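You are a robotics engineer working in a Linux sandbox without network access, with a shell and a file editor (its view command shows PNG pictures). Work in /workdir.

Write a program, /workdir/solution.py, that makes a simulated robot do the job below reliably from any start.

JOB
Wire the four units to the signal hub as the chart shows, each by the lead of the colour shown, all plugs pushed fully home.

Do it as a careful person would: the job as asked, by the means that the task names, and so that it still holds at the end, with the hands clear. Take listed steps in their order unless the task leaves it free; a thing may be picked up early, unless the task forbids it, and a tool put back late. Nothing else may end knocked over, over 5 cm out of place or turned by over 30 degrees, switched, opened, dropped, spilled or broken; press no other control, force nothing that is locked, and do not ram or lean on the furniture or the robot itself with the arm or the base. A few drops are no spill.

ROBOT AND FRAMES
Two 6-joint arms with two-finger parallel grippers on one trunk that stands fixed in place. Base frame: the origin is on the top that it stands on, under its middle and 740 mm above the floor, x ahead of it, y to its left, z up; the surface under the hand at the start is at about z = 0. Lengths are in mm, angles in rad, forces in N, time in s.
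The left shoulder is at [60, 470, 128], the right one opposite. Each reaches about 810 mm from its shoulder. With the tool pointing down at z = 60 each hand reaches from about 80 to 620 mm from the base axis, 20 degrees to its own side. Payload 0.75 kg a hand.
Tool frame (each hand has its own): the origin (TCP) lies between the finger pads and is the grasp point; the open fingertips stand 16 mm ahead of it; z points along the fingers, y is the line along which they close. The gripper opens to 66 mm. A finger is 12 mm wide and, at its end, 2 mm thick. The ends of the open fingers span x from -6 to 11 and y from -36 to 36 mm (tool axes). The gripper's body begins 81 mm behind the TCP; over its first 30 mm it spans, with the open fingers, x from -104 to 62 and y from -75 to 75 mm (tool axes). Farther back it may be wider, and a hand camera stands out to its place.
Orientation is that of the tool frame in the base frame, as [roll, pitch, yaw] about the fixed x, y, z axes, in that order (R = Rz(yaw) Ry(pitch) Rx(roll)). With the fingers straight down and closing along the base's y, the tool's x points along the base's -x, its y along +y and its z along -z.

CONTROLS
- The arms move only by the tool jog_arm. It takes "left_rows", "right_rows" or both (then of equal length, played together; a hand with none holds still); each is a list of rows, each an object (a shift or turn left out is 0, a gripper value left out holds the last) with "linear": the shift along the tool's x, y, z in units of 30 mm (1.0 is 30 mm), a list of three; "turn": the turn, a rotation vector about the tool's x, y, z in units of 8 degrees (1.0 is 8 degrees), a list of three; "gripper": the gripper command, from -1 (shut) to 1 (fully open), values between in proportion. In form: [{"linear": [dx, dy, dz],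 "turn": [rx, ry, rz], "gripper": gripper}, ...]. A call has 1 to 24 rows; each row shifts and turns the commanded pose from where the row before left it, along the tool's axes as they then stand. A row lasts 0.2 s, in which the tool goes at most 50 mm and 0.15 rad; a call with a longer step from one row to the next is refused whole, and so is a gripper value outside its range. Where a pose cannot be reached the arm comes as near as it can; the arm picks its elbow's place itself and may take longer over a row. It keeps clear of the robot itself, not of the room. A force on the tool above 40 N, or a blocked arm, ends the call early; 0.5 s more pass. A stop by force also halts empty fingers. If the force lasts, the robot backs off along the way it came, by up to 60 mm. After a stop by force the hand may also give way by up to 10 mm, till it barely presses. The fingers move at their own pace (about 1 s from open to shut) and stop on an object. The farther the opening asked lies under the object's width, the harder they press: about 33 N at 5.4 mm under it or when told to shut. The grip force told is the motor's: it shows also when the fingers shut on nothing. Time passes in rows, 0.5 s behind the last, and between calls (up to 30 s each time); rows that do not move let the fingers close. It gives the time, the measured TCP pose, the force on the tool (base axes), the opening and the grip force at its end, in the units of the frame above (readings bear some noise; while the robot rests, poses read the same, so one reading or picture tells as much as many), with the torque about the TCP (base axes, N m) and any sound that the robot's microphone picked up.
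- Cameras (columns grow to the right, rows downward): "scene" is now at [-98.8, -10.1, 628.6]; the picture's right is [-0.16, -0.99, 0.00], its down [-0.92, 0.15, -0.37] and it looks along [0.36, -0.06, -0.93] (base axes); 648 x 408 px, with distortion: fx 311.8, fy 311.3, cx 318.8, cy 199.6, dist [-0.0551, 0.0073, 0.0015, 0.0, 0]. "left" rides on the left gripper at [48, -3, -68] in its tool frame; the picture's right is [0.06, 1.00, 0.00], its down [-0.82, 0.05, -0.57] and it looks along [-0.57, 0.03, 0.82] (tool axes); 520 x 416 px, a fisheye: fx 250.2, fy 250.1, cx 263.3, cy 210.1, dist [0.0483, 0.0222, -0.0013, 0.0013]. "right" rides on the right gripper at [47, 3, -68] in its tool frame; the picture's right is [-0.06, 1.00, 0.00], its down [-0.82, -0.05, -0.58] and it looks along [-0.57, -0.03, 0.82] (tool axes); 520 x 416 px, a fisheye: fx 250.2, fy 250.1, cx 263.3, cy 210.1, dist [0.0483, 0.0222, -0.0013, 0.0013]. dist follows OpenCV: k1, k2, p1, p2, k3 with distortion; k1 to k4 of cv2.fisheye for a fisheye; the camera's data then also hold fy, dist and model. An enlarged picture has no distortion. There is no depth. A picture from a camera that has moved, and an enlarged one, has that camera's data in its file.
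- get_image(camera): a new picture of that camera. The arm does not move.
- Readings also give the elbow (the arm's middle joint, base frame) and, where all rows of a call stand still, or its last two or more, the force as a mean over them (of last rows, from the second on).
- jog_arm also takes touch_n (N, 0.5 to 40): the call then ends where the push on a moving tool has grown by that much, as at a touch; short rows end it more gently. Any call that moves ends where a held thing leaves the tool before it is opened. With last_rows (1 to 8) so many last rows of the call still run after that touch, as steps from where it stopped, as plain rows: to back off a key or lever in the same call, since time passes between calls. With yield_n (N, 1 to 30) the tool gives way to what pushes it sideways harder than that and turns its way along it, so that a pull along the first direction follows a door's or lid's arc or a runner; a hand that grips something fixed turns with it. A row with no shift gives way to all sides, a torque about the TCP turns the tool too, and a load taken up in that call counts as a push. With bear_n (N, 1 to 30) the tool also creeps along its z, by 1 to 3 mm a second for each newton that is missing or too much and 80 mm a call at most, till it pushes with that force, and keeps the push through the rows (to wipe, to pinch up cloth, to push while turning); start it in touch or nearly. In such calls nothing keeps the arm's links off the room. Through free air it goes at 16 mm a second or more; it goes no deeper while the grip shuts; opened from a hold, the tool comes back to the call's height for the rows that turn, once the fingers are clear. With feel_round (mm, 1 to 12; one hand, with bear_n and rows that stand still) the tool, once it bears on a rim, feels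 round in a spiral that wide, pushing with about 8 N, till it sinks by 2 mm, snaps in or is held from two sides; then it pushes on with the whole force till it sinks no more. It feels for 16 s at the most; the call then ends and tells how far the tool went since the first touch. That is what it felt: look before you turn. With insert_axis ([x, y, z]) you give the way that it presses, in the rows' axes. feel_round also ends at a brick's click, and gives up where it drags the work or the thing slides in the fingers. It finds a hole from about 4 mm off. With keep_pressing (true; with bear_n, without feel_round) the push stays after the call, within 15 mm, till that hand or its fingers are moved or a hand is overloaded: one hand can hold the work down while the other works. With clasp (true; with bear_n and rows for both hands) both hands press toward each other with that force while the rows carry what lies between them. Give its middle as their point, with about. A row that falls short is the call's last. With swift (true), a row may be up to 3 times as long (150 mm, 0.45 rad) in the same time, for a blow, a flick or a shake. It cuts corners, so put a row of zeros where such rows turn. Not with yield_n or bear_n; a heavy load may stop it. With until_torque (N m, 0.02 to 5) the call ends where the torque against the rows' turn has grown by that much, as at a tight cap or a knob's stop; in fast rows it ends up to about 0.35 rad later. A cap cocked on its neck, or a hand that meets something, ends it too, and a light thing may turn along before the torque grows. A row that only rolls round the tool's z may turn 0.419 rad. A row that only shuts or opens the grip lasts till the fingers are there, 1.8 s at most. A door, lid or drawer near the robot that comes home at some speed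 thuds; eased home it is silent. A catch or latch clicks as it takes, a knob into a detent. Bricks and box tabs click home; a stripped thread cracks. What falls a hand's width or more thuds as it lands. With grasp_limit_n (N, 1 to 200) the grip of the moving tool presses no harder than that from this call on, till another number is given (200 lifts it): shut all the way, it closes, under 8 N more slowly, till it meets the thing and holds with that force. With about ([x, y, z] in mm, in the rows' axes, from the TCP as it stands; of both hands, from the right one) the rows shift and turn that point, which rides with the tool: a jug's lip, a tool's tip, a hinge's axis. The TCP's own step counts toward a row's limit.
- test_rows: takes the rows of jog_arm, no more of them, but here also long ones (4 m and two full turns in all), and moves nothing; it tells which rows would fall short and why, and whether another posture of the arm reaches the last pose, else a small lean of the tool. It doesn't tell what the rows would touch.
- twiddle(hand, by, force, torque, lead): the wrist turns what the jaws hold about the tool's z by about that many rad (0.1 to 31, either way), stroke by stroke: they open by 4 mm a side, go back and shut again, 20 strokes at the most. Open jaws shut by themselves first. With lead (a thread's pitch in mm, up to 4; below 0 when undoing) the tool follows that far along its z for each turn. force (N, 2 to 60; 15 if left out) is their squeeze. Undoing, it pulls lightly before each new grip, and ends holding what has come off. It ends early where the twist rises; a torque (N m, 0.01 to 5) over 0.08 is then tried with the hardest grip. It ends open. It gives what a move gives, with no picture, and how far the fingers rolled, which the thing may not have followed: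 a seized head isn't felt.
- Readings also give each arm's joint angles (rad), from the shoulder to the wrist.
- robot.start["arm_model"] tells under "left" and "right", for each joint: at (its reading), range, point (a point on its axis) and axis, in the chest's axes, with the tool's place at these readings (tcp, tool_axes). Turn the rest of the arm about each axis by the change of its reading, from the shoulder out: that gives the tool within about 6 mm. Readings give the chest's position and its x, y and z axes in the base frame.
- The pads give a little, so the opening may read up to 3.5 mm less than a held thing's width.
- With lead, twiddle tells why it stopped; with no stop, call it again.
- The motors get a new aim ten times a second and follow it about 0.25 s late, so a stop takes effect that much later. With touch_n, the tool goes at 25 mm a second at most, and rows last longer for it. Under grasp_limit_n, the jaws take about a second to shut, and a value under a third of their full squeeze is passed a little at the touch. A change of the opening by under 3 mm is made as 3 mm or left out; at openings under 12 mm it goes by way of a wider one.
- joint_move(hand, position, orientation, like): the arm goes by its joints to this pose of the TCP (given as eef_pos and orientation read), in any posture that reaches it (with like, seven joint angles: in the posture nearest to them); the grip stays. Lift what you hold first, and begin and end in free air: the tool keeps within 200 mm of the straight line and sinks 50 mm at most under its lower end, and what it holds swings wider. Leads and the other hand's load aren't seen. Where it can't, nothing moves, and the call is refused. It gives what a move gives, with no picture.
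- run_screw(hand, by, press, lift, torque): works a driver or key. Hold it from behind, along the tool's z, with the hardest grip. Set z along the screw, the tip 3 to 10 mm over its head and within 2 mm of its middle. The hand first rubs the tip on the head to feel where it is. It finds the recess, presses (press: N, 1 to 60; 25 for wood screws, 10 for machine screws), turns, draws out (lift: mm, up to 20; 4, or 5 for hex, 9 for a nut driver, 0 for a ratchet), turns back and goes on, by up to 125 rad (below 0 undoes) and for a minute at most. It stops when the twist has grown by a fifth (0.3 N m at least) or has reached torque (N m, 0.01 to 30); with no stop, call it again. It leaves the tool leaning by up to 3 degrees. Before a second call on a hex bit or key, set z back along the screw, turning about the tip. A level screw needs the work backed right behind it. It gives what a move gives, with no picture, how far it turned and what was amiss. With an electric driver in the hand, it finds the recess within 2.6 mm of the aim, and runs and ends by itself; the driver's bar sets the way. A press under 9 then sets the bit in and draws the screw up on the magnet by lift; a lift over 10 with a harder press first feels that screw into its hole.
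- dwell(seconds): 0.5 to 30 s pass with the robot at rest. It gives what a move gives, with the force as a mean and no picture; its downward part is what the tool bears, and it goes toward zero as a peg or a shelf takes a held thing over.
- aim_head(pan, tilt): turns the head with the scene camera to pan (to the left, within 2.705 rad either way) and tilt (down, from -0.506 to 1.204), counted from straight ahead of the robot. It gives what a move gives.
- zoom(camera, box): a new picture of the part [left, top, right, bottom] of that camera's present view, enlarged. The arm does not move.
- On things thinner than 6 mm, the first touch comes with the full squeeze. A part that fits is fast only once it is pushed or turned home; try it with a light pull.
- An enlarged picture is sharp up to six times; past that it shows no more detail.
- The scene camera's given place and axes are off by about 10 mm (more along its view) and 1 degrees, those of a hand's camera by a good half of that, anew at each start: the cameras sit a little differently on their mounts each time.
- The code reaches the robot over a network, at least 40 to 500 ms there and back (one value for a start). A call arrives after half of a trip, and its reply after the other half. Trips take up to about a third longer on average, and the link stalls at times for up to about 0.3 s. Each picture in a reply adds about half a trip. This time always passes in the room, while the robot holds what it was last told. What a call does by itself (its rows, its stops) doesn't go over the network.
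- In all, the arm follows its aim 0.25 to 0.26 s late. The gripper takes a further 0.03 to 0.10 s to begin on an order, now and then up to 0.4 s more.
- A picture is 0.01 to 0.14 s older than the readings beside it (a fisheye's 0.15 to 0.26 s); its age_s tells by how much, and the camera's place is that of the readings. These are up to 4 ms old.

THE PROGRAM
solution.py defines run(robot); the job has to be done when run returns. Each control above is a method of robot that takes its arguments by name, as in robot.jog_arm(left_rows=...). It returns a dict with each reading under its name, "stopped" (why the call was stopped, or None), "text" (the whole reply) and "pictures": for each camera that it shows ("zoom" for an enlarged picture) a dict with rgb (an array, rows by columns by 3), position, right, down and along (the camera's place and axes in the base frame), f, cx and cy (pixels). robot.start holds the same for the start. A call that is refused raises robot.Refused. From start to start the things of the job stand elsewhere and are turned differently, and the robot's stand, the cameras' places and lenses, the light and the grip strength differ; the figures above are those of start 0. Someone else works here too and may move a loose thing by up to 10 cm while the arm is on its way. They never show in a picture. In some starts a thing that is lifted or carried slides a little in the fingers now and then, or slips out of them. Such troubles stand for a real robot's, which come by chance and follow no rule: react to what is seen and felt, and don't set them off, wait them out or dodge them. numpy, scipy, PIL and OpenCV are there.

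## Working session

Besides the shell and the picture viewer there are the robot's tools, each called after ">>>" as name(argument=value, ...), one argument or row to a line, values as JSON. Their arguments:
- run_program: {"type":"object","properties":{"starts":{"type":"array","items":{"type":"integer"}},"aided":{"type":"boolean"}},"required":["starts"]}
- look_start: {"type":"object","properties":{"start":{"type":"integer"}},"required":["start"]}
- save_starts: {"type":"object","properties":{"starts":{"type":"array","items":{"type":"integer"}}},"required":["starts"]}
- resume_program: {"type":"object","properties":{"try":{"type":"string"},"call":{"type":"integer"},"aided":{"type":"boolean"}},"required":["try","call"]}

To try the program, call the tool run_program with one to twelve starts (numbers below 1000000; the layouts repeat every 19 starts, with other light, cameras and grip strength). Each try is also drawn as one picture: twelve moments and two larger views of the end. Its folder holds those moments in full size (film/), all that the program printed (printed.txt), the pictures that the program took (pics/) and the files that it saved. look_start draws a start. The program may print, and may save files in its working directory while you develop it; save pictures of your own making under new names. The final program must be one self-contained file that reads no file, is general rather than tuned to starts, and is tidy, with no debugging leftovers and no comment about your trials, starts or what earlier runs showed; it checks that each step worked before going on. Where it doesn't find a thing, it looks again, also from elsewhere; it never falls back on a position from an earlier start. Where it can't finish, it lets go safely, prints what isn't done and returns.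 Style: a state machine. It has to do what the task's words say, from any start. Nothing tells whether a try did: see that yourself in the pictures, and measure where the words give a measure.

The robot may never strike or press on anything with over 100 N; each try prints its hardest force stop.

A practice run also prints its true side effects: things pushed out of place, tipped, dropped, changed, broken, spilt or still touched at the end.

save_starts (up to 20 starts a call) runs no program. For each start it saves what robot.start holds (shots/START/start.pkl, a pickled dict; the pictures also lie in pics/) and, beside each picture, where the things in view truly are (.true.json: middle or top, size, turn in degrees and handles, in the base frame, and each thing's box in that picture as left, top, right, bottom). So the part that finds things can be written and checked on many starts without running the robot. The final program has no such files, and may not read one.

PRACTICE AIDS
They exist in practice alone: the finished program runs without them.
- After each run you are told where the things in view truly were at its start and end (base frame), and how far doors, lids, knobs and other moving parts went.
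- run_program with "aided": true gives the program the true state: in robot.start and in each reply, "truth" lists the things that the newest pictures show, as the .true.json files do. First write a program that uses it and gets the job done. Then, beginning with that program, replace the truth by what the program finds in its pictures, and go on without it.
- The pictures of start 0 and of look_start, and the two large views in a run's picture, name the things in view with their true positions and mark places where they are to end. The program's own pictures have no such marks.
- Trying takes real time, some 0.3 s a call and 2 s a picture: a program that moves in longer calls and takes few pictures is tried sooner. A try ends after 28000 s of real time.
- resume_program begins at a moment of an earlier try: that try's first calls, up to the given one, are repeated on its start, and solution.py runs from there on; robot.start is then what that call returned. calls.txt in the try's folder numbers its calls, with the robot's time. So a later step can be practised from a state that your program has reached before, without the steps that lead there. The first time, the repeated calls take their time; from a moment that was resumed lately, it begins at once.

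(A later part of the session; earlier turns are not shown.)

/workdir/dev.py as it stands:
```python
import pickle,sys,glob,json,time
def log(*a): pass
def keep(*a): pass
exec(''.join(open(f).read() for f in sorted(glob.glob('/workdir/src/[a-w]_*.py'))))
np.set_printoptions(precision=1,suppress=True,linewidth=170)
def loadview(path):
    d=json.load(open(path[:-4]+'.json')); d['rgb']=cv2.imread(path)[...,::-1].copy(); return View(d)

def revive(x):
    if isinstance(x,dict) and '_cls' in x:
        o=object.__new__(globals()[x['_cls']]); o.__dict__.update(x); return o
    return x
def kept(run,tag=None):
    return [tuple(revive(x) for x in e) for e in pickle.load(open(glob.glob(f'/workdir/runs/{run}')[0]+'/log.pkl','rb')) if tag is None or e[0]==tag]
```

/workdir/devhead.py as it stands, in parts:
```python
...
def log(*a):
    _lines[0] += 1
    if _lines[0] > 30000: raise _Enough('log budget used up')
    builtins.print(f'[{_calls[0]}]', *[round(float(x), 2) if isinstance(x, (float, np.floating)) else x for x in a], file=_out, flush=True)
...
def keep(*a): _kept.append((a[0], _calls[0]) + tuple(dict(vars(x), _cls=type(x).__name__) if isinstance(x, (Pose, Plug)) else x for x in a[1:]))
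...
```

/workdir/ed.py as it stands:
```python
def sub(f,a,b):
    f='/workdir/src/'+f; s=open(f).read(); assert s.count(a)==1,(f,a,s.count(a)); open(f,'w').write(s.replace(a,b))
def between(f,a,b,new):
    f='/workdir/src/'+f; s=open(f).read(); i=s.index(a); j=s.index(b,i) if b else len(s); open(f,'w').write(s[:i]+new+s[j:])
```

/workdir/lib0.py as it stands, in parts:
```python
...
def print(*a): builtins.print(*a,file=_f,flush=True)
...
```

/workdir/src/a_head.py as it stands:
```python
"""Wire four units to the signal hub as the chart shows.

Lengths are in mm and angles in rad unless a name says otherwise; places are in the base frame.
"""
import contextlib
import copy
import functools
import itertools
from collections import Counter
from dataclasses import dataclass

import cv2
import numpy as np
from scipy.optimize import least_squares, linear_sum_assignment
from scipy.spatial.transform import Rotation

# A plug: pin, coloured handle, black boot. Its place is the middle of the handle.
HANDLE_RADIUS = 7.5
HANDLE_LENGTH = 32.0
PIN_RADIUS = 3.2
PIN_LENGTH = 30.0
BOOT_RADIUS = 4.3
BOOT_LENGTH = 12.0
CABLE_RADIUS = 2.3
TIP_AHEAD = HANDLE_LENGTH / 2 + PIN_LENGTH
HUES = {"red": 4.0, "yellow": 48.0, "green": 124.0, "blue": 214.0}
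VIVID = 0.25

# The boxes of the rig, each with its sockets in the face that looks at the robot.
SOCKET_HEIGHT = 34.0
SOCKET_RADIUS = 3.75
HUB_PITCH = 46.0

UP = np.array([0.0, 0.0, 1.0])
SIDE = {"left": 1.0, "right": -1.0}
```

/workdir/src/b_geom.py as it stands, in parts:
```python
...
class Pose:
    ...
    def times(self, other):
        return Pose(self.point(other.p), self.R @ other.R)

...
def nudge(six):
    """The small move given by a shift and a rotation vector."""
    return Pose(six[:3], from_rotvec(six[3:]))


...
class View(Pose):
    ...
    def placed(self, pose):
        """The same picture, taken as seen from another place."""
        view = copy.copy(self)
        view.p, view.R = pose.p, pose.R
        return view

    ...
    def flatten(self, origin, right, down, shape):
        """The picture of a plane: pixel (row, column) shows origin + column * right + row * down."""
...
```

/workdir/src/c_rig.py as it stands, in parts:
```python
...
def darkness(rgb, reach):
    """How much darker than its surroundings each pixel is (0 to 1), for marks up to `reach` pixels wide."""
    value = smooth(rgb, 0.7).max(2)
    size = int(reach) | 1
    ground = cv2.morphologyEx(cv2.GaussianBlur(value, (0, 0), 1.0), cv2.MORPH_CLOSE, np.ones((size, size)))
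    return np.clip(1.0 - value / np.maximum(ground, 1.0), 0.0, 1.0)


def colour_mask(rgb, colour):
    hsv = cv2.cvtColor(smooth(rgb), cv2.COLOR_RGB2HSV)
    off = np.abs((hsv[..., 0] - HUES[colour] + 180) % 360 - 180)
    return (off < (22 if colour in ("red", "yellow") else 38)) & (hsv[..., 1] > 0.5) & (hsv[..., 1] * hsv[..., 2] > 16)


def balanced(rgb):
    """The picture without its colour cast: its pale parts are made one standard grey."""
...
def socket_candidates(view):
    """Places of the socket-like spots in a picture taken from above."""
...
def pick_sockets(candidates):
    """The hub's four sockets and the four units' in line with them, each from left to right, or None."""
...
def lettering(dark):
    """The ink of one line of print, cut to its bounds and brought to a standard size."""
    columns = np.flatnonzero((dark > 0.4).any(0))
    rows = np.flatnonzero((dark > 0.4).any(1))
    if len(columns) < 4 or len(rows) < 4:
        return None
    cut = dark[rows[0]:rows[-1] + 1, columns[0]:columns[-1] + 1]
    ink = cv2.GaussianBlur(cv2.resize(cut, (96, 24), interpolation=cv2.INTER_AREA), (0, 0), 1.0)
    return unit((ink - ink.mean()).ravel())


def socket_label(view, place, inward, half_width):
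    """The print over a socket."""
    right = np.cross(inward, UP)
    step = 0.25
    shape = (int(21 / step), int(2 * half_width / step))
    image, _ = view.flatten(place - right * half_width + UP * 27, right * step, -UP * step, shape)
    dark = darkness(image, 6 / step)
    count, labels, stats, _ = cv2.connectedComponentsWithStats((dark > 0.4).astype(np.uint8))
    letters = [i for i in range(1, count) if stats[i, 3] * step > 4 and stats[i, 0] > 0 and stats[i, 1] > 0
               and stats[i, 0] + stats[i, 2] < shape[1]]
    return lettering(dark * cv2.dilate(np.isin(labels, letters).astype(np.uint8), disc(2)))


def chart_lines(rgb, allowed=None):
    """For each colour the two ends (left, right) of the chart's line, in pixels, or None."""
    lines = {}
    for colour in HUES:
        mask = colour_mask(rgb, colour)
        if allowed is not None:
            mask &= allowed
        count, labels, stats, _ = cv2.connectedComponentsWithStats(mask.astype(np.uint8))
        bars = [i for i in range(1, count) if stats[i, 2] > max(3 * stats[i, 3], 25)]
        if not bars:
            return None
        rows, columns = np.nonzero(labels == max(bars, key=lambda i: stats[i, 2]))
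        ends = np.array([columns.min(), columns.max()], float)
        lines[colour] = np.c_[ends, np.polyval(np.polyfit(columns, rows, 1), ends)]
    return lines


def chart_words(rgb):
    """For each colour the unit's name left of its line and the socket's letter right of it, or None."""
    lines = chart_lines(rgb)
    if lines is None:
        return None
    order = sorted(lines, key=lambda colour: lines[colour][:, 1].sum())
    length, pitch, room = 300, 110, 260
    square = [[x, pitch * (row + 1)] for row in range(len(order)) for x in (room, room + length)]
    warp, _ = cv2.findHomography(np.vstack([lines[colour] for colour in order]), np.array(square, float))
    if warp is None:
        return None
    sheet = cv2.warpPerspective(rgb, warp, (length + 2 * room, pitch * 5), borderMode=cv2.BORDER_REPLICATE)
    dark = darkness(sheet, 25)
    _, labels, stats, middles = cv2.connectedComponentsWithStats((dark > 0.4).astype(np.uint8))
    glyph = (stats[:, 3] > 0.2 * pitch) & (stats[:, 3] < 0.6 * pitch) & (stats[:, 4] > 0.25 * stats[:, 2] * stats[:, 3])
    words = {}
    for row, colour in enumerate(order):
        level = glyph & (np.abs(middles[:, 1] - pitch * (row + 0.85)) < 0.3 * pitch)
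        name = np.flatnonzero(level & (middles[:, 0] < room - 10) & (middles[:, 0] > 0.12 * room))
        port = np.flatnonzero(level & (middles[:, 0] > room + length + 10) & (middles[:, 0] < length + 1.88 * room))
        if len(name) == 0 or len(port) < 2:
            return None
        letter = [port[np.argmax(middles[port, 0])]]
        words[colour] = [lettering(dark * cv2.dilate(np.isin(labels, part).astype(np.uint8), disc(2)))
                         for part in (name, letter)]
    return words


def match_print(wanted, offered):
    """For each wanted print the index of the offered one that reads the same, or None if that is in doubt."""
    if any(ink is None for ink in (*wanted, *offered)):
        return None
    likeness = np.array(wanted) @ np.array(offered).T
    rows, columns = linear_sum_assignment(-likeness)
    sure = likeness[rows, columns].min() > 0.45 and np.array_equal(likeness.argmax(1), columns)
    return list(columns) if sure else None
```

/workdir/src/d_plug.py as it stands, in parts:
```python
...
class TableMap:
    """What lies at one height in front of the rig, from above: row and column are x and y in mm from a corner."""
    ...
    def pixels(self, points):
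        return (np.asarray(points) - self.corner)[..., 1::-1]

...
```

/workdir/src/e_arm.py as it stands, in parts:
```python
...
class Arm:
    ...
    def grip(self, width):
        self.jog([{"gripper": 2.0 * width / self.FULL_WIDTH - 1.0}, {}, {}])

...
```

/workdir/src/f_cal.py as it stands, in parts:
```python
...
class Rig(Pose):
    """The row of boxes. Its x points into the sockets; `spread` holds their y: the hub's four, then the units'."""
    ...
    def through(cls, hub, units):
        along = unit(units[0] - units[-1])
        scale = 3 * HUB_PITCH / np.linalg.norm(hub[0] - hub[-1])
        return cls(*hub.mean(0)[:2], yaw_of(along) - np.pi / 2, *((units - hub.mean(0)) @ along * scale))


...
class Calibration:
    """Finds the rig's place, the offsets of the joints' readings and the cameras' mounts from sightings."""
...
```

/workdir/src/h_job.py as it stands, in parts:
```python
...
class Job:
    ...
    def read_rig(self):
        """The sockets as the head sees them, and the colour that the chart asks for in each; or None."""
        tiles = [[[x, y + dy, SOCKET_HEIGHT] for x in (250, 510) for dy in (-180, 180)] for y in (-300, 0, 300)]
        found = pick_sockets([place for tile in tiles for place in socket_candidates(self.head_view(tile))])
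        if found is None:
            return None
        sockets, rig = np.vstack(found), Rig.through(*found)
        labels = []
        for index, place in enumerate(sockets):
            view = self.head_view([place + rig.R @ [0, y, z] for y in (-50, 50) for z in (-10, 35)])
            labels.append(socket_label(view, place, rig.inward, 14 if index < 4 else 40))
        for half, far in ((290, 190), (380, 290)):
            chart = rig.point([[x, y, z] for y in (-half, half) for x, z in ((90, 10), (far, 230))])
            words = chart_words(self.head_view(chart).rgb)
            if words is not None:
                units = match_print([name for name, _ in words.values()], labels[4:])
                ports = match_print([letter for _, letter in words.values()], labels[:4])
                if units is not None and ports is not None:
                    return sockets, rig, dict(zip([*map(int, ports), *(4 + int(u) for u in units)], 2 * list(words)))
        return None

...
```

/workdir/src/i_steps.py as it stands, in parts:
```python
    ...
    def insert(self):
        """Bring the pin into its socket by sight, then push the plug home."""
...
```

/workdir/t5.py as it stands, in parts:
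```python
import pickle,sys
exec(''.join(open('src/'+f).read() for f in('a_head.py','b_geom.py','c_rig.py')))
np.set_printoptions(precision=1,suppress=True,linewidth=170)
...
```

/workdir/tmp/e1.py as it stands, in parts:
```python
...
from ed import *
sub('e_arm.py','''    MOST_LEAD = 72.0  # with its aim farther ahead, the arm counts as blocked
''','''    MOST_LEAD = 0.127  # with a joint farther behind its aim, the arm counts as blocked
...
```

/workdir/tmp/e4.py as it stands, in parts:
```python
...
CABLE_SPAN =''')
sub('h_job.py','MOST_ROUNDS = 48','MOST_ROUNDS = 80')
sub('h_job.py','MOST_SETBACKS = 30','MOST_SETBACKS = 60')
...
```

View /workdir/tmp/m.png

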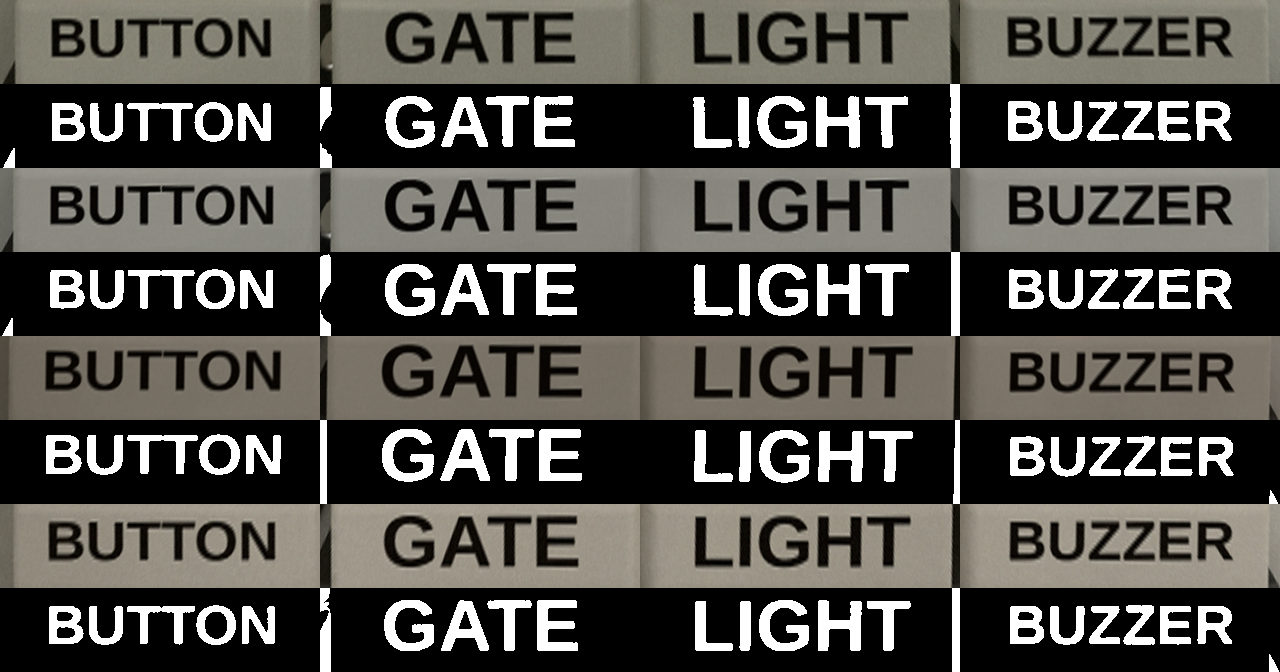

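```bash
cd /workdir && cat > tmp/e2.py <<'E'
import sys; sys.path.insert(0,'/workdir')
from ed import *
sub('e_arm.py','''{"gripper": 2.0 * width / self.FULL_WIDTH - 1.0}''','''{"gripper": min(2.0 * width / self.FULL_WIDTH - 1.0, 1.0)}''')
sub('c_rig.py','''    """The ink of one line of print, cut to its bounds and brought to a standard size."""
''','''    """The ink of one line of print, cut to its bounds and brought to a standard size; blank if there is none."""
''')
sub('c_rig.py','''    if len(columns) < 4 or len(rows) < 4:
        return None
''','''    if len(columns) < 4 or len(rows) < 4:
        return np.zeros(96 * 24)
''')
between('c_rig.py','    shape = (int(21 / step)','def chart_lines','''    rows, columns = int(23 / step), int(2 * half_width / step)
    image, _ = view.flatten(place - right * half_width + UP * 29, right * step, -UP * step, (rows, columns))
    dark = darkness(image, 6 / step)
    _, words = cv2.connectedComponents(cv2.dilate((dark > 0.4).astype(np.uint8), np.ones((5, int(4 / step)))))
    middle = words[rows // 3:-rows // 3, columns // 3:-columns // 3]
    return lettering(dark * (words == 1 + np.bincount(middle.ravel(), minlength=2)[1:].argmax()))


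''')
between('c_rig.py','def match_print',None,'''def match_print(wanted, offered):
    """For each wanted print the index of the offered one that reads the same, or None if that is in doubt."""
    likeness = np.array(wanted) @ np.array(offered).T
    best, second, *_ = sorted(itertools.permutations(range(len(offered))), key=lambda order: -likeness[:, order].trace())
    lead = likeness[:, best].trace() - likeness[:, second].trace()
    return best if lead > 0.25 and np.sort(likeness[:, best].diagonal())[1] > 0.6 else None
''')
sub('a_head.py','least_squares, linear_sum_assignment','least_squares')
sub('h_job.py','''dict(zip([*map(int, ports), *(4 + int(u) for u in units)], 2 * list(words)))''','''dict(zip([*ports, *(4 + index for index in units)], 2 * list(words)))''')
E
grep -n linear_sum src/*.py; python3 tmp/e2.py; cat > tmp/s3.py <<'E'
exec(open('/workdir/dev.py').read())
import os
from multiprocessing import Pool
cv2.setNumThreads(1)
def one(d):
    out=[]
    fs=sorted(glob.glob(d+'/pics/*.png'))
    sc=[k for k,f in enumerate(fs) if 'scene' in f]
    if len(sc)<2: return d,None
    i=sc[1]; 
    if not all('zoom' in f for f in fs[i+1:i+13]) or len(fs)<i+13: return d,None
    base=[loadview(f) for f in fs[i+1:i+13]]
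    rng=np.random.default_rng(1)
    for t in range(4):
        n=nudge(np.r_[rng.normal(size=3)*[5,5,9],rng.normal(size=3)*0.009]*(t>0))
        head=loadview(fs[i]); T=head.times(n)
        vs=[v.placed(T) for v in base]
        found=pick_sockets([p for v in vs[:3] for p in socket_candidates(v)])
        if found is None: out.append('nosock'); continue
        sockets,rig=np.vstack(found),Rig.through(*found)
        labels=[socket_label(v,p,rig.inward,14 if k<4 else 40) for k,(v,p) in enumerate(zip(vs[3:11],sockets))]
        w=chart_words(vs[11].rgb)
        if w is None: out.append('nochart'); continue
        N,P=[n for n,_ in w.values()],[n for _,n in w.values()]
        u,p=match_print(N,labels[4:]),match_print(P,labels[:4])
        lo=min((np.array(N)@np.array(labels[4:]).T).diagonal().min(),(np.array(P)@np.array(labels[:4]).T)[:,(1,3,0,2)].diagonal().min())
        out.append(('ok' if (u,p)==((0,1,2,3),(1,3,0,2)) else f'BAD{u}{p}',round(float(lo),2)))
    return d,out
runs={}
for d in sorted(glob.glob('/workdir/runs/0*_start*')):
    if int(os.path.basename(d)[:3])>=24 and len(glob.glob(d+'/pics/*scene.png'))>=2: runs[d.split('start')[1]]=d
with Pool(4) as p: res=p.map(one,list(runs.values()))
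good=[r for r in res if r[1]]
print(len(good),'starts')
for d,o in good:
    if any(isinstance(x,str) or x[0]!='ok' or x[1]<0.85 for x in o): print(os.path.basename(d),o)
E
time python3 tmp/s3.py
```

```text
src/a_head.py:14:from scipy.optimize import least_squares, linear_sum_assignment
src/c_rig.py:189:    rows, columns = linear_sum_assignment(-likeness)
79 starts
033_start38 ['nochart', 'nochart', 'nochart', 'nochart']
035_start59 ['nochart', 'nochart', 'nochart', 'nochart']
real	0m45.947s
user	1m26.496s
sys	0m2.059s
```

```bash
cd /workdir && cat > tmp/s4.py <<'E'
exec(open('/workdir/dev.py').read())
ims=[]
for run in sys.argv[1:]:
    fs=sorted(glob.glob('/workdir/runs/'+run+'/pics/*.png'))
    i=[k for k,f in enumerate(fs) if 'scene' in f][1]
    print([f[-14:-4] for f in fs[i:i+18]])
    row=[]
    for f in fs[i+12:i+14]:
        v=loadview(f); L=chart_lines(v.rgb); print(L and {k:x.round().tolist() for k,x in L.items()}, chart_words(v.rgb) is not None); row.append(cv2.resize(v.rgb,(640,400)))
    ims.append(np.hstack(row))
cv2.imwrite('/workdir/tmp/m.png',np.vstack(ims)[...,::-1])
E
python3 tmp/s4.py 033_start38 035_start59
```

```text
['/008_scene', 's/009_zoom', 's/010_zoom', 's/011_zoom', 's/012_zoom', 's/013_zoom', 's/014_zoom', 's/015_zoom', 's/016_zoom', 's/017_zoom', 's/019_zoom', 's/020_zoom', 's/021_zoom', 's/022_zoom', '/026_scene', 's/027_zoom', 's/028_zoom', 's/029_zoom']
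{'red': [[304.0, 162.0], [482.0, 156.0]], 'yellow': [[302.0, 110.0], [485.0, 104.0]], 'green': [[309.0, 257.0], [476.0, 251.0]], 'blue': [[475.0, 410.0], [647.0, 399.0]]} False
{'red': [[307.0, 196.0], [454.0, 191.0]], 'yellow': [[305.0, 153.0], [456.0, 148.0]], 'green': [[311.0, 275.0], [448.0, 270.0]], 'blue': [[402.0, 405.0], [600.0, 394.0]]} False
['/008_scene', 's/009_zoom', 's/010_zoom', 's/011_zoom', 's/012_zoom', 's/013_zoom', 's/014_zoom', 's/015_zoom', 's/016_zoom', 's/017_zoom', 's/018_zoom', 's/019_zoom', 's/020_zoom', 's/021_zoom', '/024_scene', 's/025_zoom', 's/026_zoom', 's/027_zoom']
{'red': [[271.0, 149.0], [456.0, 147.0]], 'yellow': [[243.0, 298.0], [503.0, 319.0]], 'green': [[277.0, 253.0], [450.0, 251.0]], 'blue': [[274.0, 203.0], [453.0, 201.0]]} False
{'red': [[281.0, 182.0], [433.0, 181.0]], 'yellow': [[254.0, 304.0], [471.0, 322.0]], 'green': [[285.0, 267.0], [428.0, 266.0]], 'blue': [[283.0, 226.0], [430.0, 225.0]]} False
```

View /workdir/tmp/m.png

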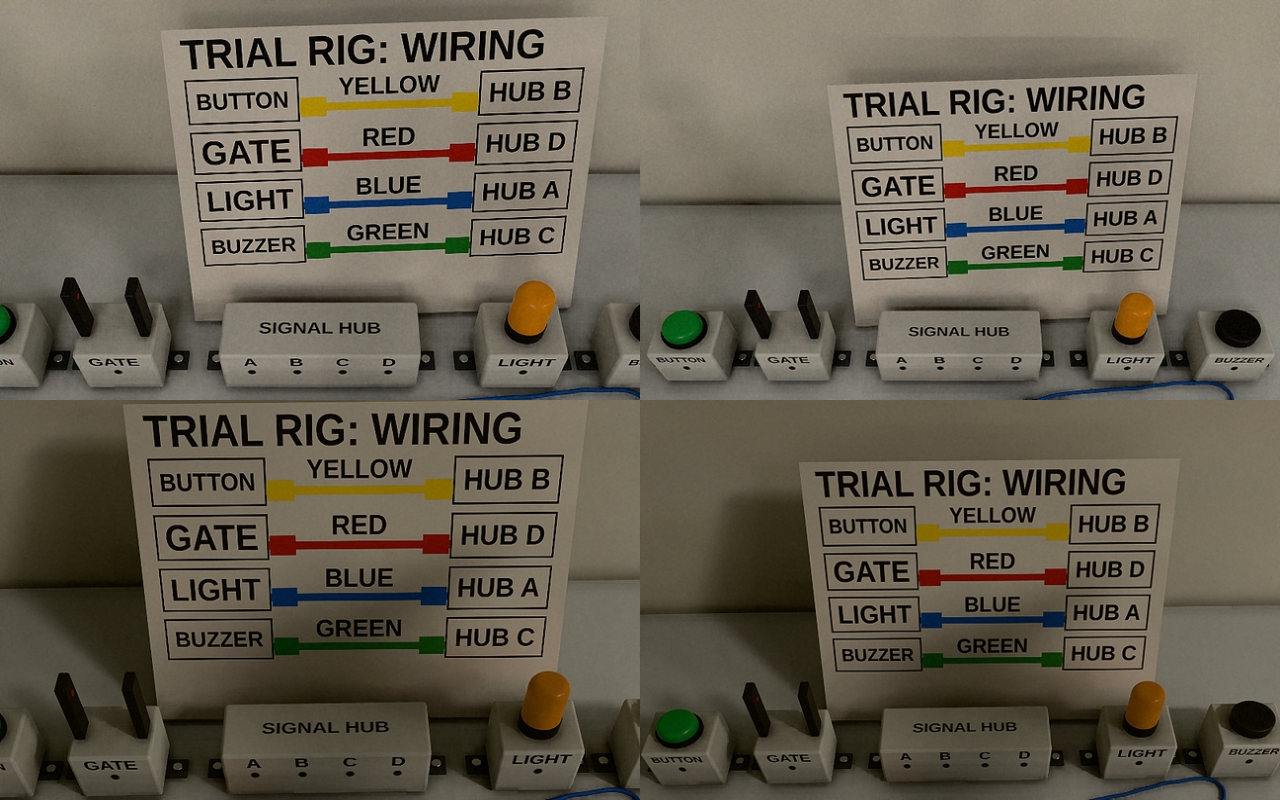

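```bash
cd /workdir && cat > tmp/e3.py <<'E'
import sys; sys.path.insert(0,'/workdir')
from ed import *
between('c_rig.py','def chart_lines','def chart_words','''def level_bars(mask):
    """The two ends (left, right) of each long, level blob, in pixels."""
    count, labels, stats, _ = cv2.connectedComponentsWithStats(mask.astype(np.uint8))
    bars = []
    for blob in (i for i in range(1, count) if stats[i, 2] > max(3 * stats[i, 3], 25)):
        rows, columns = np.nonzero(labels == blob)
        ends = np.array([columns.min(), columns.max()], float)
        bars.append(np.c_[ends, np.polyval(np.polyfit(columns, rows, 1), ends)])
    return bars


def chart_lines(rgb):
    """The chart's lines by colour, from the top down: of all coloured bars, those stacked most evenly; or None."""
    def unevenness(lines):
        ends = np.array(list(lines.values()))
        return np.abs(np.diff(ends, 2, axis=0)).max() / np.diff(ends[..., 0]).min()

    colours = balanced(rgb)
    choices = itertools.product(*(level_bars(colour_mask(colours, colour)) for colour in HUES))
    stacks = (dict(sorted(zip(HUES, bars), key=lambda line: line[1][:, 1].sum())) for bars in choices)
    return min(stacks, key=unevenness, default=None)


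''')
sub('c_rig.py','''    order = sorted(lines, key=lambda colour: lines[colour][:, 1].sum())
''','')
sub('c_rig.py','range(len(order))','range(len(lines))')
sub('c_rig.py','np.vstack([lines[colour] for colour in order])','np.vstack(list(lines.values()))')
sub('c_rig.py','in enumerate(order):','in enumerate(lines):')
E
python3 tmp/e3.py; sed -i "s/out.append(('ok' if (u,p)==/out.append(('ok' if list(w)==['yellow','red','blue','green'] and (u,p)==/" tmp/s3.py; python3 tmp/s3.py; cat src/f_cal.py; sed -n 1,58p src/b_geom.py
```

```text
79 starts


# ---------------------------------------------------------------- calibration on the sockets

class Rig(Pose):
    """The row of boxes. Its x points into the sockets; `spread` holds their y: the hub's four, then the units'."""

    def __init__(self, x, y, yaw, *units):
        super().__init__([x, y, 0.0], turn(UP, yaw))
        self.figures = np.array([x, y, yaw, *units])
        self.yaw = yaw
        self.inward = self.R[:, 0]
        self.spread = np.r_[HUB_PITCH * np.array([1.5, 0.5, -0.5, -1.5]), units]
        self.sockets = self.point([[0.0, y, SOCKET_HEIGHT] for y in self.spread])

    @classmethod
    def through(cls, hub, units):
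        along = unit(units[0] - units[-1])
        scale = 3 * HUB_PITCH / np.linalg.norm(hub[0] - hub[-1])
        return cls(*hub.mean(0)[:2], yaw_of(along) - np.pi / 2, *((units - hub.mean(0)) @ along * scale))


def sight_sockets(view, spots, sockets, doubt):
    """Which sockets a view's spots are if its axes are off by `doubt`: a score, their indices, and their rays."""
    best, pairs = 0.0, []
    if not spots:
        return best, [], []
    rays = view.rays([spot[0] for spot in spots])
    ranges = np.linalg.norm(sockets - view.p, axis=1)
    expected = (sockets - view.p) / ranges[:, None]
    size = np.array([spot[1] for spot in spots])[:, None] * ranges / (2 * SOCKET_RADIUS * view.focal[0])
    possible = (rays @ expected.T > np.cos(doubt)) & (size > 0.65) & (size < 1.6)
    for (a, i), (b, j) in itertools.combinations_with_replacement(np.argwhere(possible), 2):
        if (a == b) != (i == j) or abs(rays[a] @ rays[b] - expected[i] @ expected[j]) > 0.03:
            continue
        count = 1 if a == b else 2
        spin = Rotation.align_vectors(expected[[i, j][:count]], rays[[a, b][:count]])[0]
        off = np.where(possible, np.arccos(np.clip(spin.apply(rays) @ expected.T, -1, 1)), np.inf)
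        matched = [(off[:, k].argmin(), k) for k in range(len(sockets)) if off[:, k].min() < 0.025]
        score = sum(1 - off[pair] / 0.05 for pair in matched) - 0.7 * spin.magnitude() / doubt
        if score > best:
            best, pairs = score, matched
    return best, [k for _, k in pairs], rays[[a for a, _ in pairs]] @ view.R


class Calibration:
    """Finds the rig's place, the offsets of the joints' readings and the cameras' mounts from sightings."""

    RIG_DOUBT = np.array([20.0, 20.0, 0.02, 6.0, 6.0, 6.0, 6.0])
    ARM_DOUBT = np.array([0.02, 0.02, 0.02, 0.05, 0.05, 0.05, 5.0, 5.0, 10.0, 0.01, 0.01, 0.01])

    def __init__(self, arms, rig):
        self.arms, self.rig = arms, rig
        self.first = np.r_[rig.figures, np.zeros(12 * len(arms))]
        self.doubt = np.r_[self.RIG_DOUBT, np.tile(self.ARM_DOUBT, len(arms))]
        self.x = np.zeros(len(self.first))
        self.views = {arm: [] for arm in arms}
        self.sightings = {arm: [] for arm in arms}
        self.tips = {}
        self.adopt(self.x)

    def adopt(self, x):
        figures = self.first + x * self.doubt
        self.rig = Rig(*figures[:7])
        for arm, own in zip(self.arms, figures[7:].reshape(-1, 12)):
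            arm.offsets, arm.mount = own[:6], nudge(own[6:])

    def add(self, arm):
        """Take in a picture. The hub's sockets look alike, so the first that counts has to show a unit's too."""
        view = arm.picture()
        spots = dark_spots(view.rgb, 3.0, 26.0)
        self.views[arm].append((arm.q, view, spots))
        keep("calview", arm.hand, arm.q, view)  # dev
        if self.sightings[arm]:
            self.match(arm, 0.1)
        else:
            towards = self.rig.R @ unit((self.rig.sockets[0] - view.p) @ self.rig.R * [1, 0, 1])
            _, indices, rays = max((sight_sockets(view, spots, self.rig.sockets + way * towards, 0.28)
                                    for way in range(-56, 57, 8)), key=lambda sighting: sighting[0])
            log("first", indices, _)  # dev
            if len(indices) > 4:
                self.sightings[arm] = [(arm.q, indices, rays)]
                self.fit()

    def add_fingertips(self, arm):
        rays = fingertip_rays(arm.lens, [view.rgb for _, view, _ in self.views[arm]])
        if rays is None:
            raise Setback(f"the {arm.hand} camera does not show the fingertips")
        self.tips[arm] = rays @ arm.lens.R
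        self.fit()

    def match(self, arm, doubt):
        """Name the sockets in all of an arm's pictures afresh, and fit again."""
        sightings = [(q, *sight_sockets(view.placed(arm.camera_at(q)), spots, self.rig.sockets, doubt)[1:])
                     for q, view, spots in self.views[arm]]
        self.sightings[arm] = [sighting for sighting in sightings if sighting[1]]
        self.fit()

    def misses(self, arm):
        """For each sighting of an arm the angles between the rays seen and expected."""
        return [bearings(arm.camera_at(q), self.rig.sockets[seen]) - rays for q, seen, rays in self.sightings[arm]]

    def misfit(self, x):
        self.adopt(x)
        sockets = np.concatenate([[], *(miss.ravel() for arm in self.arms for miss in self.misses(arm))]) / 0.002
        tips = [bearings(arm.lens.times(arm.mount), fingertips(arm.FULL_WIDTH)) - self.tips[arm] for arm in self.tips]
        return np.r_[x, sockets / (1 + (sockets / 2) ** 2) ** 0.25, np.ravel(tips) / 0.0015]

    def fit(self):
        self.x = least_squares(self.misfit, self.x, ftol=1e-3, max_nfev=25).x
        self.adopt(self.x)

    def agreeing(self, arm):
        """How many of an arm's sightings the fit explains."""
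        return sum(np.abs(miss).max() < 0.008 for miss in self.misses(arm))


def bearings(camera, points):
    local = camera.local(points)
    return local / np.linalg.norm(local, axis=1)[:, None]


def head_correction(view, rays, sockets):
    """The move of the head's camera, in its own frame, that puts its rays through the sockets."""
    doubt = np.array([8.0, 8.0, 12.0, 0.015, 0.015, 0.015])

    def misfit(x):
        return np.r_[x, (bearings(view.times(nudge(x * doubt)), sockets) - rays).ravel() / 0.001]

    return nudge(least_squares(misfit, np.zeros(6), loss="soft_l1").x * doubt)

# ---------------------------------------------------------------- geometry

def unit(v):
    return np.asarray(v, float) / np.linalg.norm(v)


def turn(axis, angle):
    """Rotation matrix about a unit axis."""
    x, y, z = axis
    k = np.array([[0.0, -z, y], [z, 0.0, -x], [-y, x, 0.0]])
    return np.eye(3) + np.sin(angle) * k + (1.0 - np.cos(angle)) * k @ k


def rotvec(matrix):
    return Rotation.from_matrix(matrix).as_rotvec()


def from_rotvec(vector):
    return Rotation.from_rotvec(vector).as_matrix()


def direction(yaw, pitch=0.0):
    return np.array([np.cos(yaw) * np.cos(pitch), np.sin(yaw) * np.cos(pitch), np.sin(pitch)])


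def yaw_of(v):
    return float(np.arctan2(v[1], v[0]))


def wrap(angle):
    return (angle + np.pi) % (2 * np.pi) - np.pi


def frame(first, second):
    """Axes (columns) whose x lies along the first vector and whose y lies towards the second."""
    third = unit(np.cross(first, second))
    return np.c_[unit(first), np.cross(third, unit(first)), third]


class Pose:
    """A place with axes."""

    def __init__(self, p=(0.0, 0.0, 0.0), R=np.eye(3)):
        self.p, self.R = np.array(p, float), R

    def point(self, local):
        return self.p + np.asarray(local) @ self.R.T

    def local(self, point):
        return (point - self.p) @ self.R

    def shifted(self, shift):
        return Pose(self.p + shift, self.R)

    def times(self, other):
        return Pose(self.point(other.p), self.R @ other.R)
```

```bash
cd /workdir && cat build.py; cat > tmp/faults.py <<'E'
_rng = np.random.default_rng(5)
_read = Job.read_rig
def _read_rig(self):
    return None if self.surveys == 1 else _read(self)
Job.read_rig = _read_rig
_agree = Calibration.agreeing
_n = [0]
def _agreeing(self, arm):
    _n[0] += 1
    return 0 if _n[0] <= 2 else _agree(self, arm)
Calibration.agreeing = _agreeing
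_plugs = TableMap.plugs
_round = [0]
def _blind(self, colour, known):
    if len(self.views) == 2 and _round[0] % 3 == 1:
        return []
    return _plugs(self, colour, known)
TableMap.plugs = _blind
_map = Job.map_table
def _map_table(self):
    _round[0] += 1
    return _map(self)
Job.map_table = _map_table
_search = Job.search_table
def _search_table(self):
    table = _search(self); log("SEARCH"); keep("search", table.rgb)
    return table
Job.search_table = _search_table
_fit = fit_plug
def fit_plug(view, guess, held=False):
    return None if _rng.random() < 0.06 else _fit(view, guess, held)
_fits = fit_socket
def fit_socket(*a):
    return None if _rng.random() < 0.1 else _fits(*a)
E
python3 build.py dev tmp/faults.py; grep -h "\] cal " runs/04[15]_start*/out.txt runs/03[345]_start*/out.txt | python3 -c "
import sys,re,collections
c=collections.Counter()
for l in sys.stdin:
    v=re.findall(r'\((\d+), ([\d.]+)\)',l); c[sum(float(m)<8 for _,m in v)]+=1
print(c)"
```

```text
import sys,glob,re
# python3 build.py final | dev [experiment.py]
src=''.join(open(f).read() for f in sorted(glob.glob('src/[a-w]_*.py')))
if sys.argv[1]=='final':
    src=''.join(l for l in src.splitlines(True) if not l.rstrip().endswith('# dev')).replace('  # final','')
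else:
    src=''.join(l for l in src.splitlines(True) if not l.rstrip().endswith('# final'))
    src+='\n'+open('devhead.py').read()
    for f in sys.argv[2:]: src+='\n'+open(f).read()
    src+='''
_run = run
def run(robot):
    try: _run(_Counted(robot))
    except (Exception, _Enough): _lines[0] = 0; log(traceback.format_exc()); print(traceback.format_exc()[-400:])
    finally: pickle.dump(_kept, open('log.pkl', 'wb'))
'''
compile(src,'solution.py','exec'); open('solution.py','w').write(src); print(len(src.splitlines()),'lines')
1943 lines
Counter({11: 112, 10: 2})
```

>>> run_program(
  starts=[85,77,78,79,80,81],
)

```text
start 85: the program ran to its end; ended at 1648 s after 1126 calls; force stops 0; side effects: none; picture: runs/046_start85/film.png
truly, at the start (base frame, mm): yellow jack lead middle [213.0, -311.0, 3.0]; yellow jack plug middle [199.0, -150.0, 8.0], turned 8.0 degrees; yellow jack plug middle [243.0, -153.0, 8.0], turned 2.0 degrees; red jack lead middle [245.0, 230.0, 3.0]; red jack plug middle [176.0, 85.0, 8.0], turned 159.0 degrees; red jack plug middle [218.0, 71.0, 8.0], turned -13.0 degrees; blue jack lead middle [313.0, -206.0, 3.0]; blue jack plug middle [247.0, -59.0, 8.0], turned -170.0 degrees; blue jack plug middle [290.0, -47.0, 8.0], turned 174.0 degrees; green jack lead middle [352.0, 228.0, 3.0]; green jack plug middle [304.0, 74.0, 8.0], turned 159.0 degrees; green jack plug middle [348.0, 67.0, 8.0], turned -6.0 degrees; wiring chart middle [600.0, 34.0, 133.0], turned -90.0 degrees
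truly, at the end (base frame, mm): yellow jack lead middle [305.0, 141.0, 19.0]; yellow jack plug middle [398.0, -7.0, 34.0], turned -70.0 degrees; yellow jack plug middle [398.0, 305.0, 34.0], turned -89.0 degrees; red jack lead middle [276.0, 38.0, 16.0]; red jack plug middle [398.0, 175.0, 34.0], turned -97.0 degrees; red jack plug middle [398.0, -99.0, 34.0], turned 90.0 degrees; blue jack lead middle [283.0, -98.0, 15.0]; blue jack plug middle [398.0, -235.0, 34.0], turned 82.0 degrees; blue jack plug middle [398.0, 39.0, 34.0], turned -89.0 degrees; green jack lead middle [359.0, -176.0, 15.0]; green jack plug middle [398.0, -53.0, 34.0], turned -90.0 degrees; green jack plug middle [398.0, -365.0, 34.0], turned 90.0 degrees; output hub middle [300.0, 575.0, 25.0], turned -90.0 degrees; large bearing middle [215.0, 620.0, 5.0], turned 180.0 degrees; lobed disc middle [300.0, 676.0, 9.0], turned -73.0 degrees; three-armed cover middle [421.0, 630.0, 9.0], turned -90.0 degrees
All plugs are home.

start 77: the program ran to its end; ended at 1574 s after 1201 calls; force stops 2, the hardest at 51 N; side effects: none; picture: runs/046_start77/film.png
truly, at the start (base frame, mm): yellow jack lead middle [127.0, -172.0, 3.0]; yellow jack plug middle [179.0, -20.0, 8.0], turned -16.0 degrees; yellow jack plug middle [218.0, -40.0, 8.0], turned -21.0 degrees; red jack lead middle [207.0, 310.0, 3.0]; red jack plug middle [164.0, 154.0, 8.0], turned 169.0 degrees; red jack plug middle [208.0, 149.0, 8.0], turned -3.0 degrees; blue jack lead middle [323.0, -293.0, 3.0]; blue jack plug middle [300.0, -134.0, 8.0], turned 174.0 degrees; blue jack plug middle [344.0, -134.0, 8.0], turned 158.0 degrees; green jack lead middle [313.0, 345.0, 3.0]; green jack plug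 middle [330.0, 185.0, 8.0], turned -178.0 degrees; green jack plug middle [373.0, 196.0, 8.0], turned 17.0 degrees; wiring chart middle [595.0, 71.0, 133.0], turned -91.0 degrees
truly, at the end (base frame, mm): yellow jack lead middle [266.0, 204.0, 14.0]; yellow jack plug middle [398.0, 355.0, 34.0], turned 88.0 degrees; yellow jack plug middle [398.0, 43.0, 34.0], turned 89.0 degrees; red jack lead middle [275.0, 89.0, 22.0]; red jack plug middle [398.0, 225.0, 34.0], turned 92.0 degrees; red jack plug middle [398.0, -49.0, 34.0], turned 91.0 degrees; blue jack lead middle [274.0, -41.0, 16.0]; blue jack plug middle [397.0, -185.0, 34.0], turned 62.0 degrees; blue jack plug middle [398.0, 89.0, 34.0], turned 90.0 degrees; green jack lead middle [297.0, -161.0, 30.0]; green jack plug middle [398.0, -315.0, 34.0], turned 92.0 degrees; green jack plug middle [398.0, -3.0, 34.0], turned -89.0 degrees; output hub middle [300.0, 625.0, 25.0], turned -90.0 degrees; large bearing middle [215.0, 670.0, 5.0], turned 180.0 degrees; lobed disc middle [300.0, 726.0, 9.0], turned -73.0 degrees; three-armed cover middle [421.0, 680.0, 9.0], turned -90.0 degrees
All plugs are home.

start 78: the program ran to its end; ended at 1468 s after 1038 calls; force stops 1, the hardest at 40 N; side effects: none; picture: runs/046_start78/film.png
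truly, at the start (base frame, mm): yellow jack lead middle [97.0, -169.0, 3.0]; yellow jack plug middle [144.0, -15.0, 8.0], turned -14.0 degrees; yellow jack plug middle [184.0, -34.0, 8.0], turned -19.0 degrees; red jack lead middle [242.0, 214.0, 5.0]; red jack plug middle [139.0, 96.0, 7.0], turned -28.0 degrees; red jack plug middle [172.0, 65.0, 7.0], turned -33.0 degrees; blue jack lead middle [361.0, -180.0, 3.0]; blue jack plug middle [283.0, -49.0, 8.0], turned -146.0 degrees; blue jack plug middle [318.0, -23.0, 8.0], turned 176.0 degrees; green jack lead middle [219.0, 211.0, 4.0]; green jack plug middle [280.0, 63.0, 7.0], turned 29.0 degrees; green jack plug middle [320.0, 85.0, 7.0], turned 31.0 degrees; wiring chart middle [600.0, -11.0, 133.0], turned -91.0 degrees
truly, at the end (base frame, mm): yellow jack lead middle [264.0, 200.0, 18.0]; yellow jack plug middle [398.0, 355.0, 34.0], turned -89.0 degrees; yellow jack plug middle [398.0, 43.0, 34.0], turned -91.0 degrees; red jack lead middle [300.0, 36.0, 21.0]; red jack plug middle [398.0, 225.0, 34.0], turned -90.0 degrees; red jack plug middle [398.0, -49.0, 34.0], turned -93.0 degrees; blue jack lead middle [300.0, -67.0, 34.0]; blue jack plug middle [398.0, -185.0, 34.0], turned 83.0 degrees; blue jack plug middle [398.0, 89.0, 34.0], turned -87.0 degrees; green jack lead middle [314.0, -110.0, 25.0]; green jack plug middle [398.0, -315.0, 34.0], turned 90.0 degrees; green jack plug middle [398.0, -3.0, 34.0], turned -90.0 degrees; output hub middle [300.0, 625.0, 25.0], turned -90.0 degrees; large bearing middle [215.0, 670.0, 5.0], turned 180.0 degrees; lobed disc middle [300.0, 726.0, 9.0], turned -73.0 degrees; three-armed cover middle [421.0, 680.0, 9.0], turned -90.0 degrees
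All plugs are home.

start 79: the program ran to its end; ended at 1880 s after 1115 calls; force stops 0; side effects: none; picture: runs/046_start79/film.png
truly, at the start (base frame, mm): yellow jack lead middle [230.0, -168.0, 5.0]; yellow jack plug middle [156.0, -25.0, 7.0], turned -161.0 degrees; yellow jack plug middle [195.0, -13.0, 7.0], turned -164.0 degrees; red jack lead middle [151.0, 246.0, 3.0]; red jack plug middle [183.0, 88.0, 8.0], turned -164.0 degrees; red jack plug middle [224.0, 103.0, 8.0], turned 24.0 degrees; blue jack lead middle [227.0, -180.0, 4.0]; blue jack plug middle [287.0, -32.0, 8.0], turned 168.0 degrees; blue jack plug middle [323.0, -53.0, 8.0], turned -24.0 degrees; green jack lead middle [342.0, 234.0, 3.0]; green jack plug middle [287.0, 86.0, 8.0], turned 157.0 degrees; green jack plug middle [329.0, 71.0, 8.0], turned -18.0 degrees; wiring chart middle [615.0, 51.0, 133.0], turned -90.0 degrees
truly, at the end (base frame, mm): yellow jack lead middle [266.0, 204.0, 15.0]; yellow jack plug middle [398.0, 355.0, 34.0], turned 88.0 degrees; yellow jack plug middle [398.0, 43.0, 34.0], turned -90.0 degrees; red jack lead middle [257.0, 85.0, 12.0]; red jack plug middle [398.0, -49.0, 34.0], turned 95.0 degrees; red jack plug middle [398.0, 225.0, 34.0], turned 93.0 degrees; blue jack lead middle [274.0, -45.0, 14.0]; blue jack plug middle [398.0, 89.0, 34.0], turned 89.0 degrees; blue jack plug middle [398.0, -185.0, 34.0], turned -88.0 degrees; green jack lead middle [288.0, -124.0, 14.0]; green jack plug middle [398.0, -315.0, 34.0], turned -105.0 degrees; green jack plug middle [398.0, -3.0, 34.0], turned -89.0 degrees; output hub middle [300.0, 625.0, 25.0], turned -90.0 degrees; large bearing middle [215.0, 670.0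, 5.0], turned 180.0 degrees; lobed disc middle [300.0, 726.0, 9.0], turned -73.0 degrees; three-armed cover middle [421.0, 680.0, 9.0], turned -90.0 degrees
All plugs are home.

start 80: the program ran to its end; ended at 1535 s after 1064 calls; force stops 0; side effects: none; picture: runs/046_start80/film.png
truly, at the start (base frame, mm): yellow jack lead middle [217.0, -237.0, 3.0]; yellow jack plug middle [178.0, -81.0, 8.0], turned 17.0 degrees; yellow jack plug middle [221.0, -76.0, 8.0], turned 12.0 degrees; red jack lead middle [200.0, 268.0, 3.0]; red jack plug middle [145.0, 117.0, 8.0], turned 164.0 degrees; red jack plug middle [188.0, 107.0, 8.0], turned -8.0 degrees; blue jack lead middle [346.0, -210.0, 3.0]; blue jack plug middle [278.0, -68.0, 8.0], turned -158.0 degrees; blue jack plug middle [318.0, -50.0, 8.0], turned -166.0 degrees; green jack lead middle [311.0, 272.0, 3.0]; green jack plug middle [297.0, 112.0, 8.0], turned 171.0 degrees; green jack plug middle [341.0, 114.0, 8.0], turned 6.0 degrees; wiring chart middle [596.0, 15.0, 133.0], turned -89.0 degrees
truly, at the end (base frame, mm): yellow jack lead middle [307.0, 220.0, 23.0]; yellow jack plug middle [398.0, 355.0, 34.0], turned -89.0 degrees; yellow jack plug middle [398.0, 43.0, 34.0], turned -90.0 degrees; red jack lead middle [257.0, 97.0, 14.0]; red jack plug middle [398.0, -49.0, 34.0], turned 91.0 degrees; red jack plug middle [398.0, 225.0, 34.0], turned -91.0 degrees; blue jack lead middle [312.0, 10.0, 31.0]; blue jack plug middle [398.0, -185.0, 34.0], turned 86.0 degrees; blue jack plug middle [398.0, 89.0, 34.0], turned 89.0 degrees; green jack lead middle [264.0, -160.0, 13.0]; green jack plug middle [398.0, -315.0, 34.0], turned -91.0 degrees; green jack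 plug middle [398.0, -3.0, 34.0], turned 93.0 degrees; output hub middle [300.0, 625.0, 25.0], turned -90.0 degrees; large bearing middle [215.0, 670.0, 5.0], turned 180.0 degrees; lobed disc middle [300.0, 726.0, 9.0], turned -73.0 degrees; three-armed cover middle [421.0, 680.0, 9.0], turned -90.0 degrees
All plugs are home.

start 81: the program ran to its end; ended at 1408 s after 1103 calls; force stops 0; side effects: none; picture: runs/046_start81/film.png
truly, at the start (base frame, mm): yellow jack lead middle [66.0, -170.0, 3.0]; yellow jack plug middle [96.0, -12.0, 8.0], turned -8.0 degrees; yellow jack plug middle [138.0, -26.0, 8.0], turned -14.0 degrees; red jack lead middle [34.0, 245.0, 3.0]; red jack plug middle [91.0, 94.0, 8.0], turned -155.0 degrees; red jack plug middle [130.0, 115.0, 8.0], turned 33.0 degrees; blue jack lead middle [195.0, -185.0, 3.0]; blue jack plug middle [205.0, -25.0, 8.0], turned 163.0 degrees; blue jack plug middle [248.0, -34.0, 8.0], turned 146.0 degrees; green jack lead middle [309.0, 346.0, 3.0]; green jack plug middle [273.0, 192.0, 8.0], turned 164.0 degrees; green jack plug middle [317.0, 184.0, 8.0], turned -10.0 degrees; wiring chart middle [558.0, -85.0, 133.0], turned -93.0 degrees
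truly, at the end (base frame, mm): yellow jack lead middle [260.0, 168.0, 33.0]; yellow jack plug middle [348.0, 355.0, 34.0], turned -90.0 degrees; yellow jack plug middle [348.0, 43.0, 34.0], turned 90.0 degrees; red jack lead middle [224.0, 89.0, 20.0]; red jack plug middle [348.0, 225.0, 34.0], turned 92.0 degrees; red jack plug middle [348.0, -49.0, 34.0], turned 90.0 degrees; blue jack lead middle [253.0, -35.0, 21.0]; blue jack plug middle [348.0, -185.0, 34.0], turned 89.0 degrees; blue jack plug middle [348.0, 89.0, 34.0], turned 89.0 degrees; green jack lead middle [253.0, -111.0, 38.0]; green jack plug middle [348.0, -315.0, 34.0], turned 95.0 degrees; green jack plug middle [348.0, -3.0, 34.0], turned 146.0 degrees; output hub middle [250.0, 625.0, 25.0], turned -90.0 degrees; large bearing middle [165.0, 670.0, 5.0], turned 180.0 degrees; three-armed cover middle [371.0, 680.0, 9.0], turned -90.0 degrees; lobed disc middle [250.0, 726.0, 9.0], turned -73.0 degrees
All plugs are home.
```

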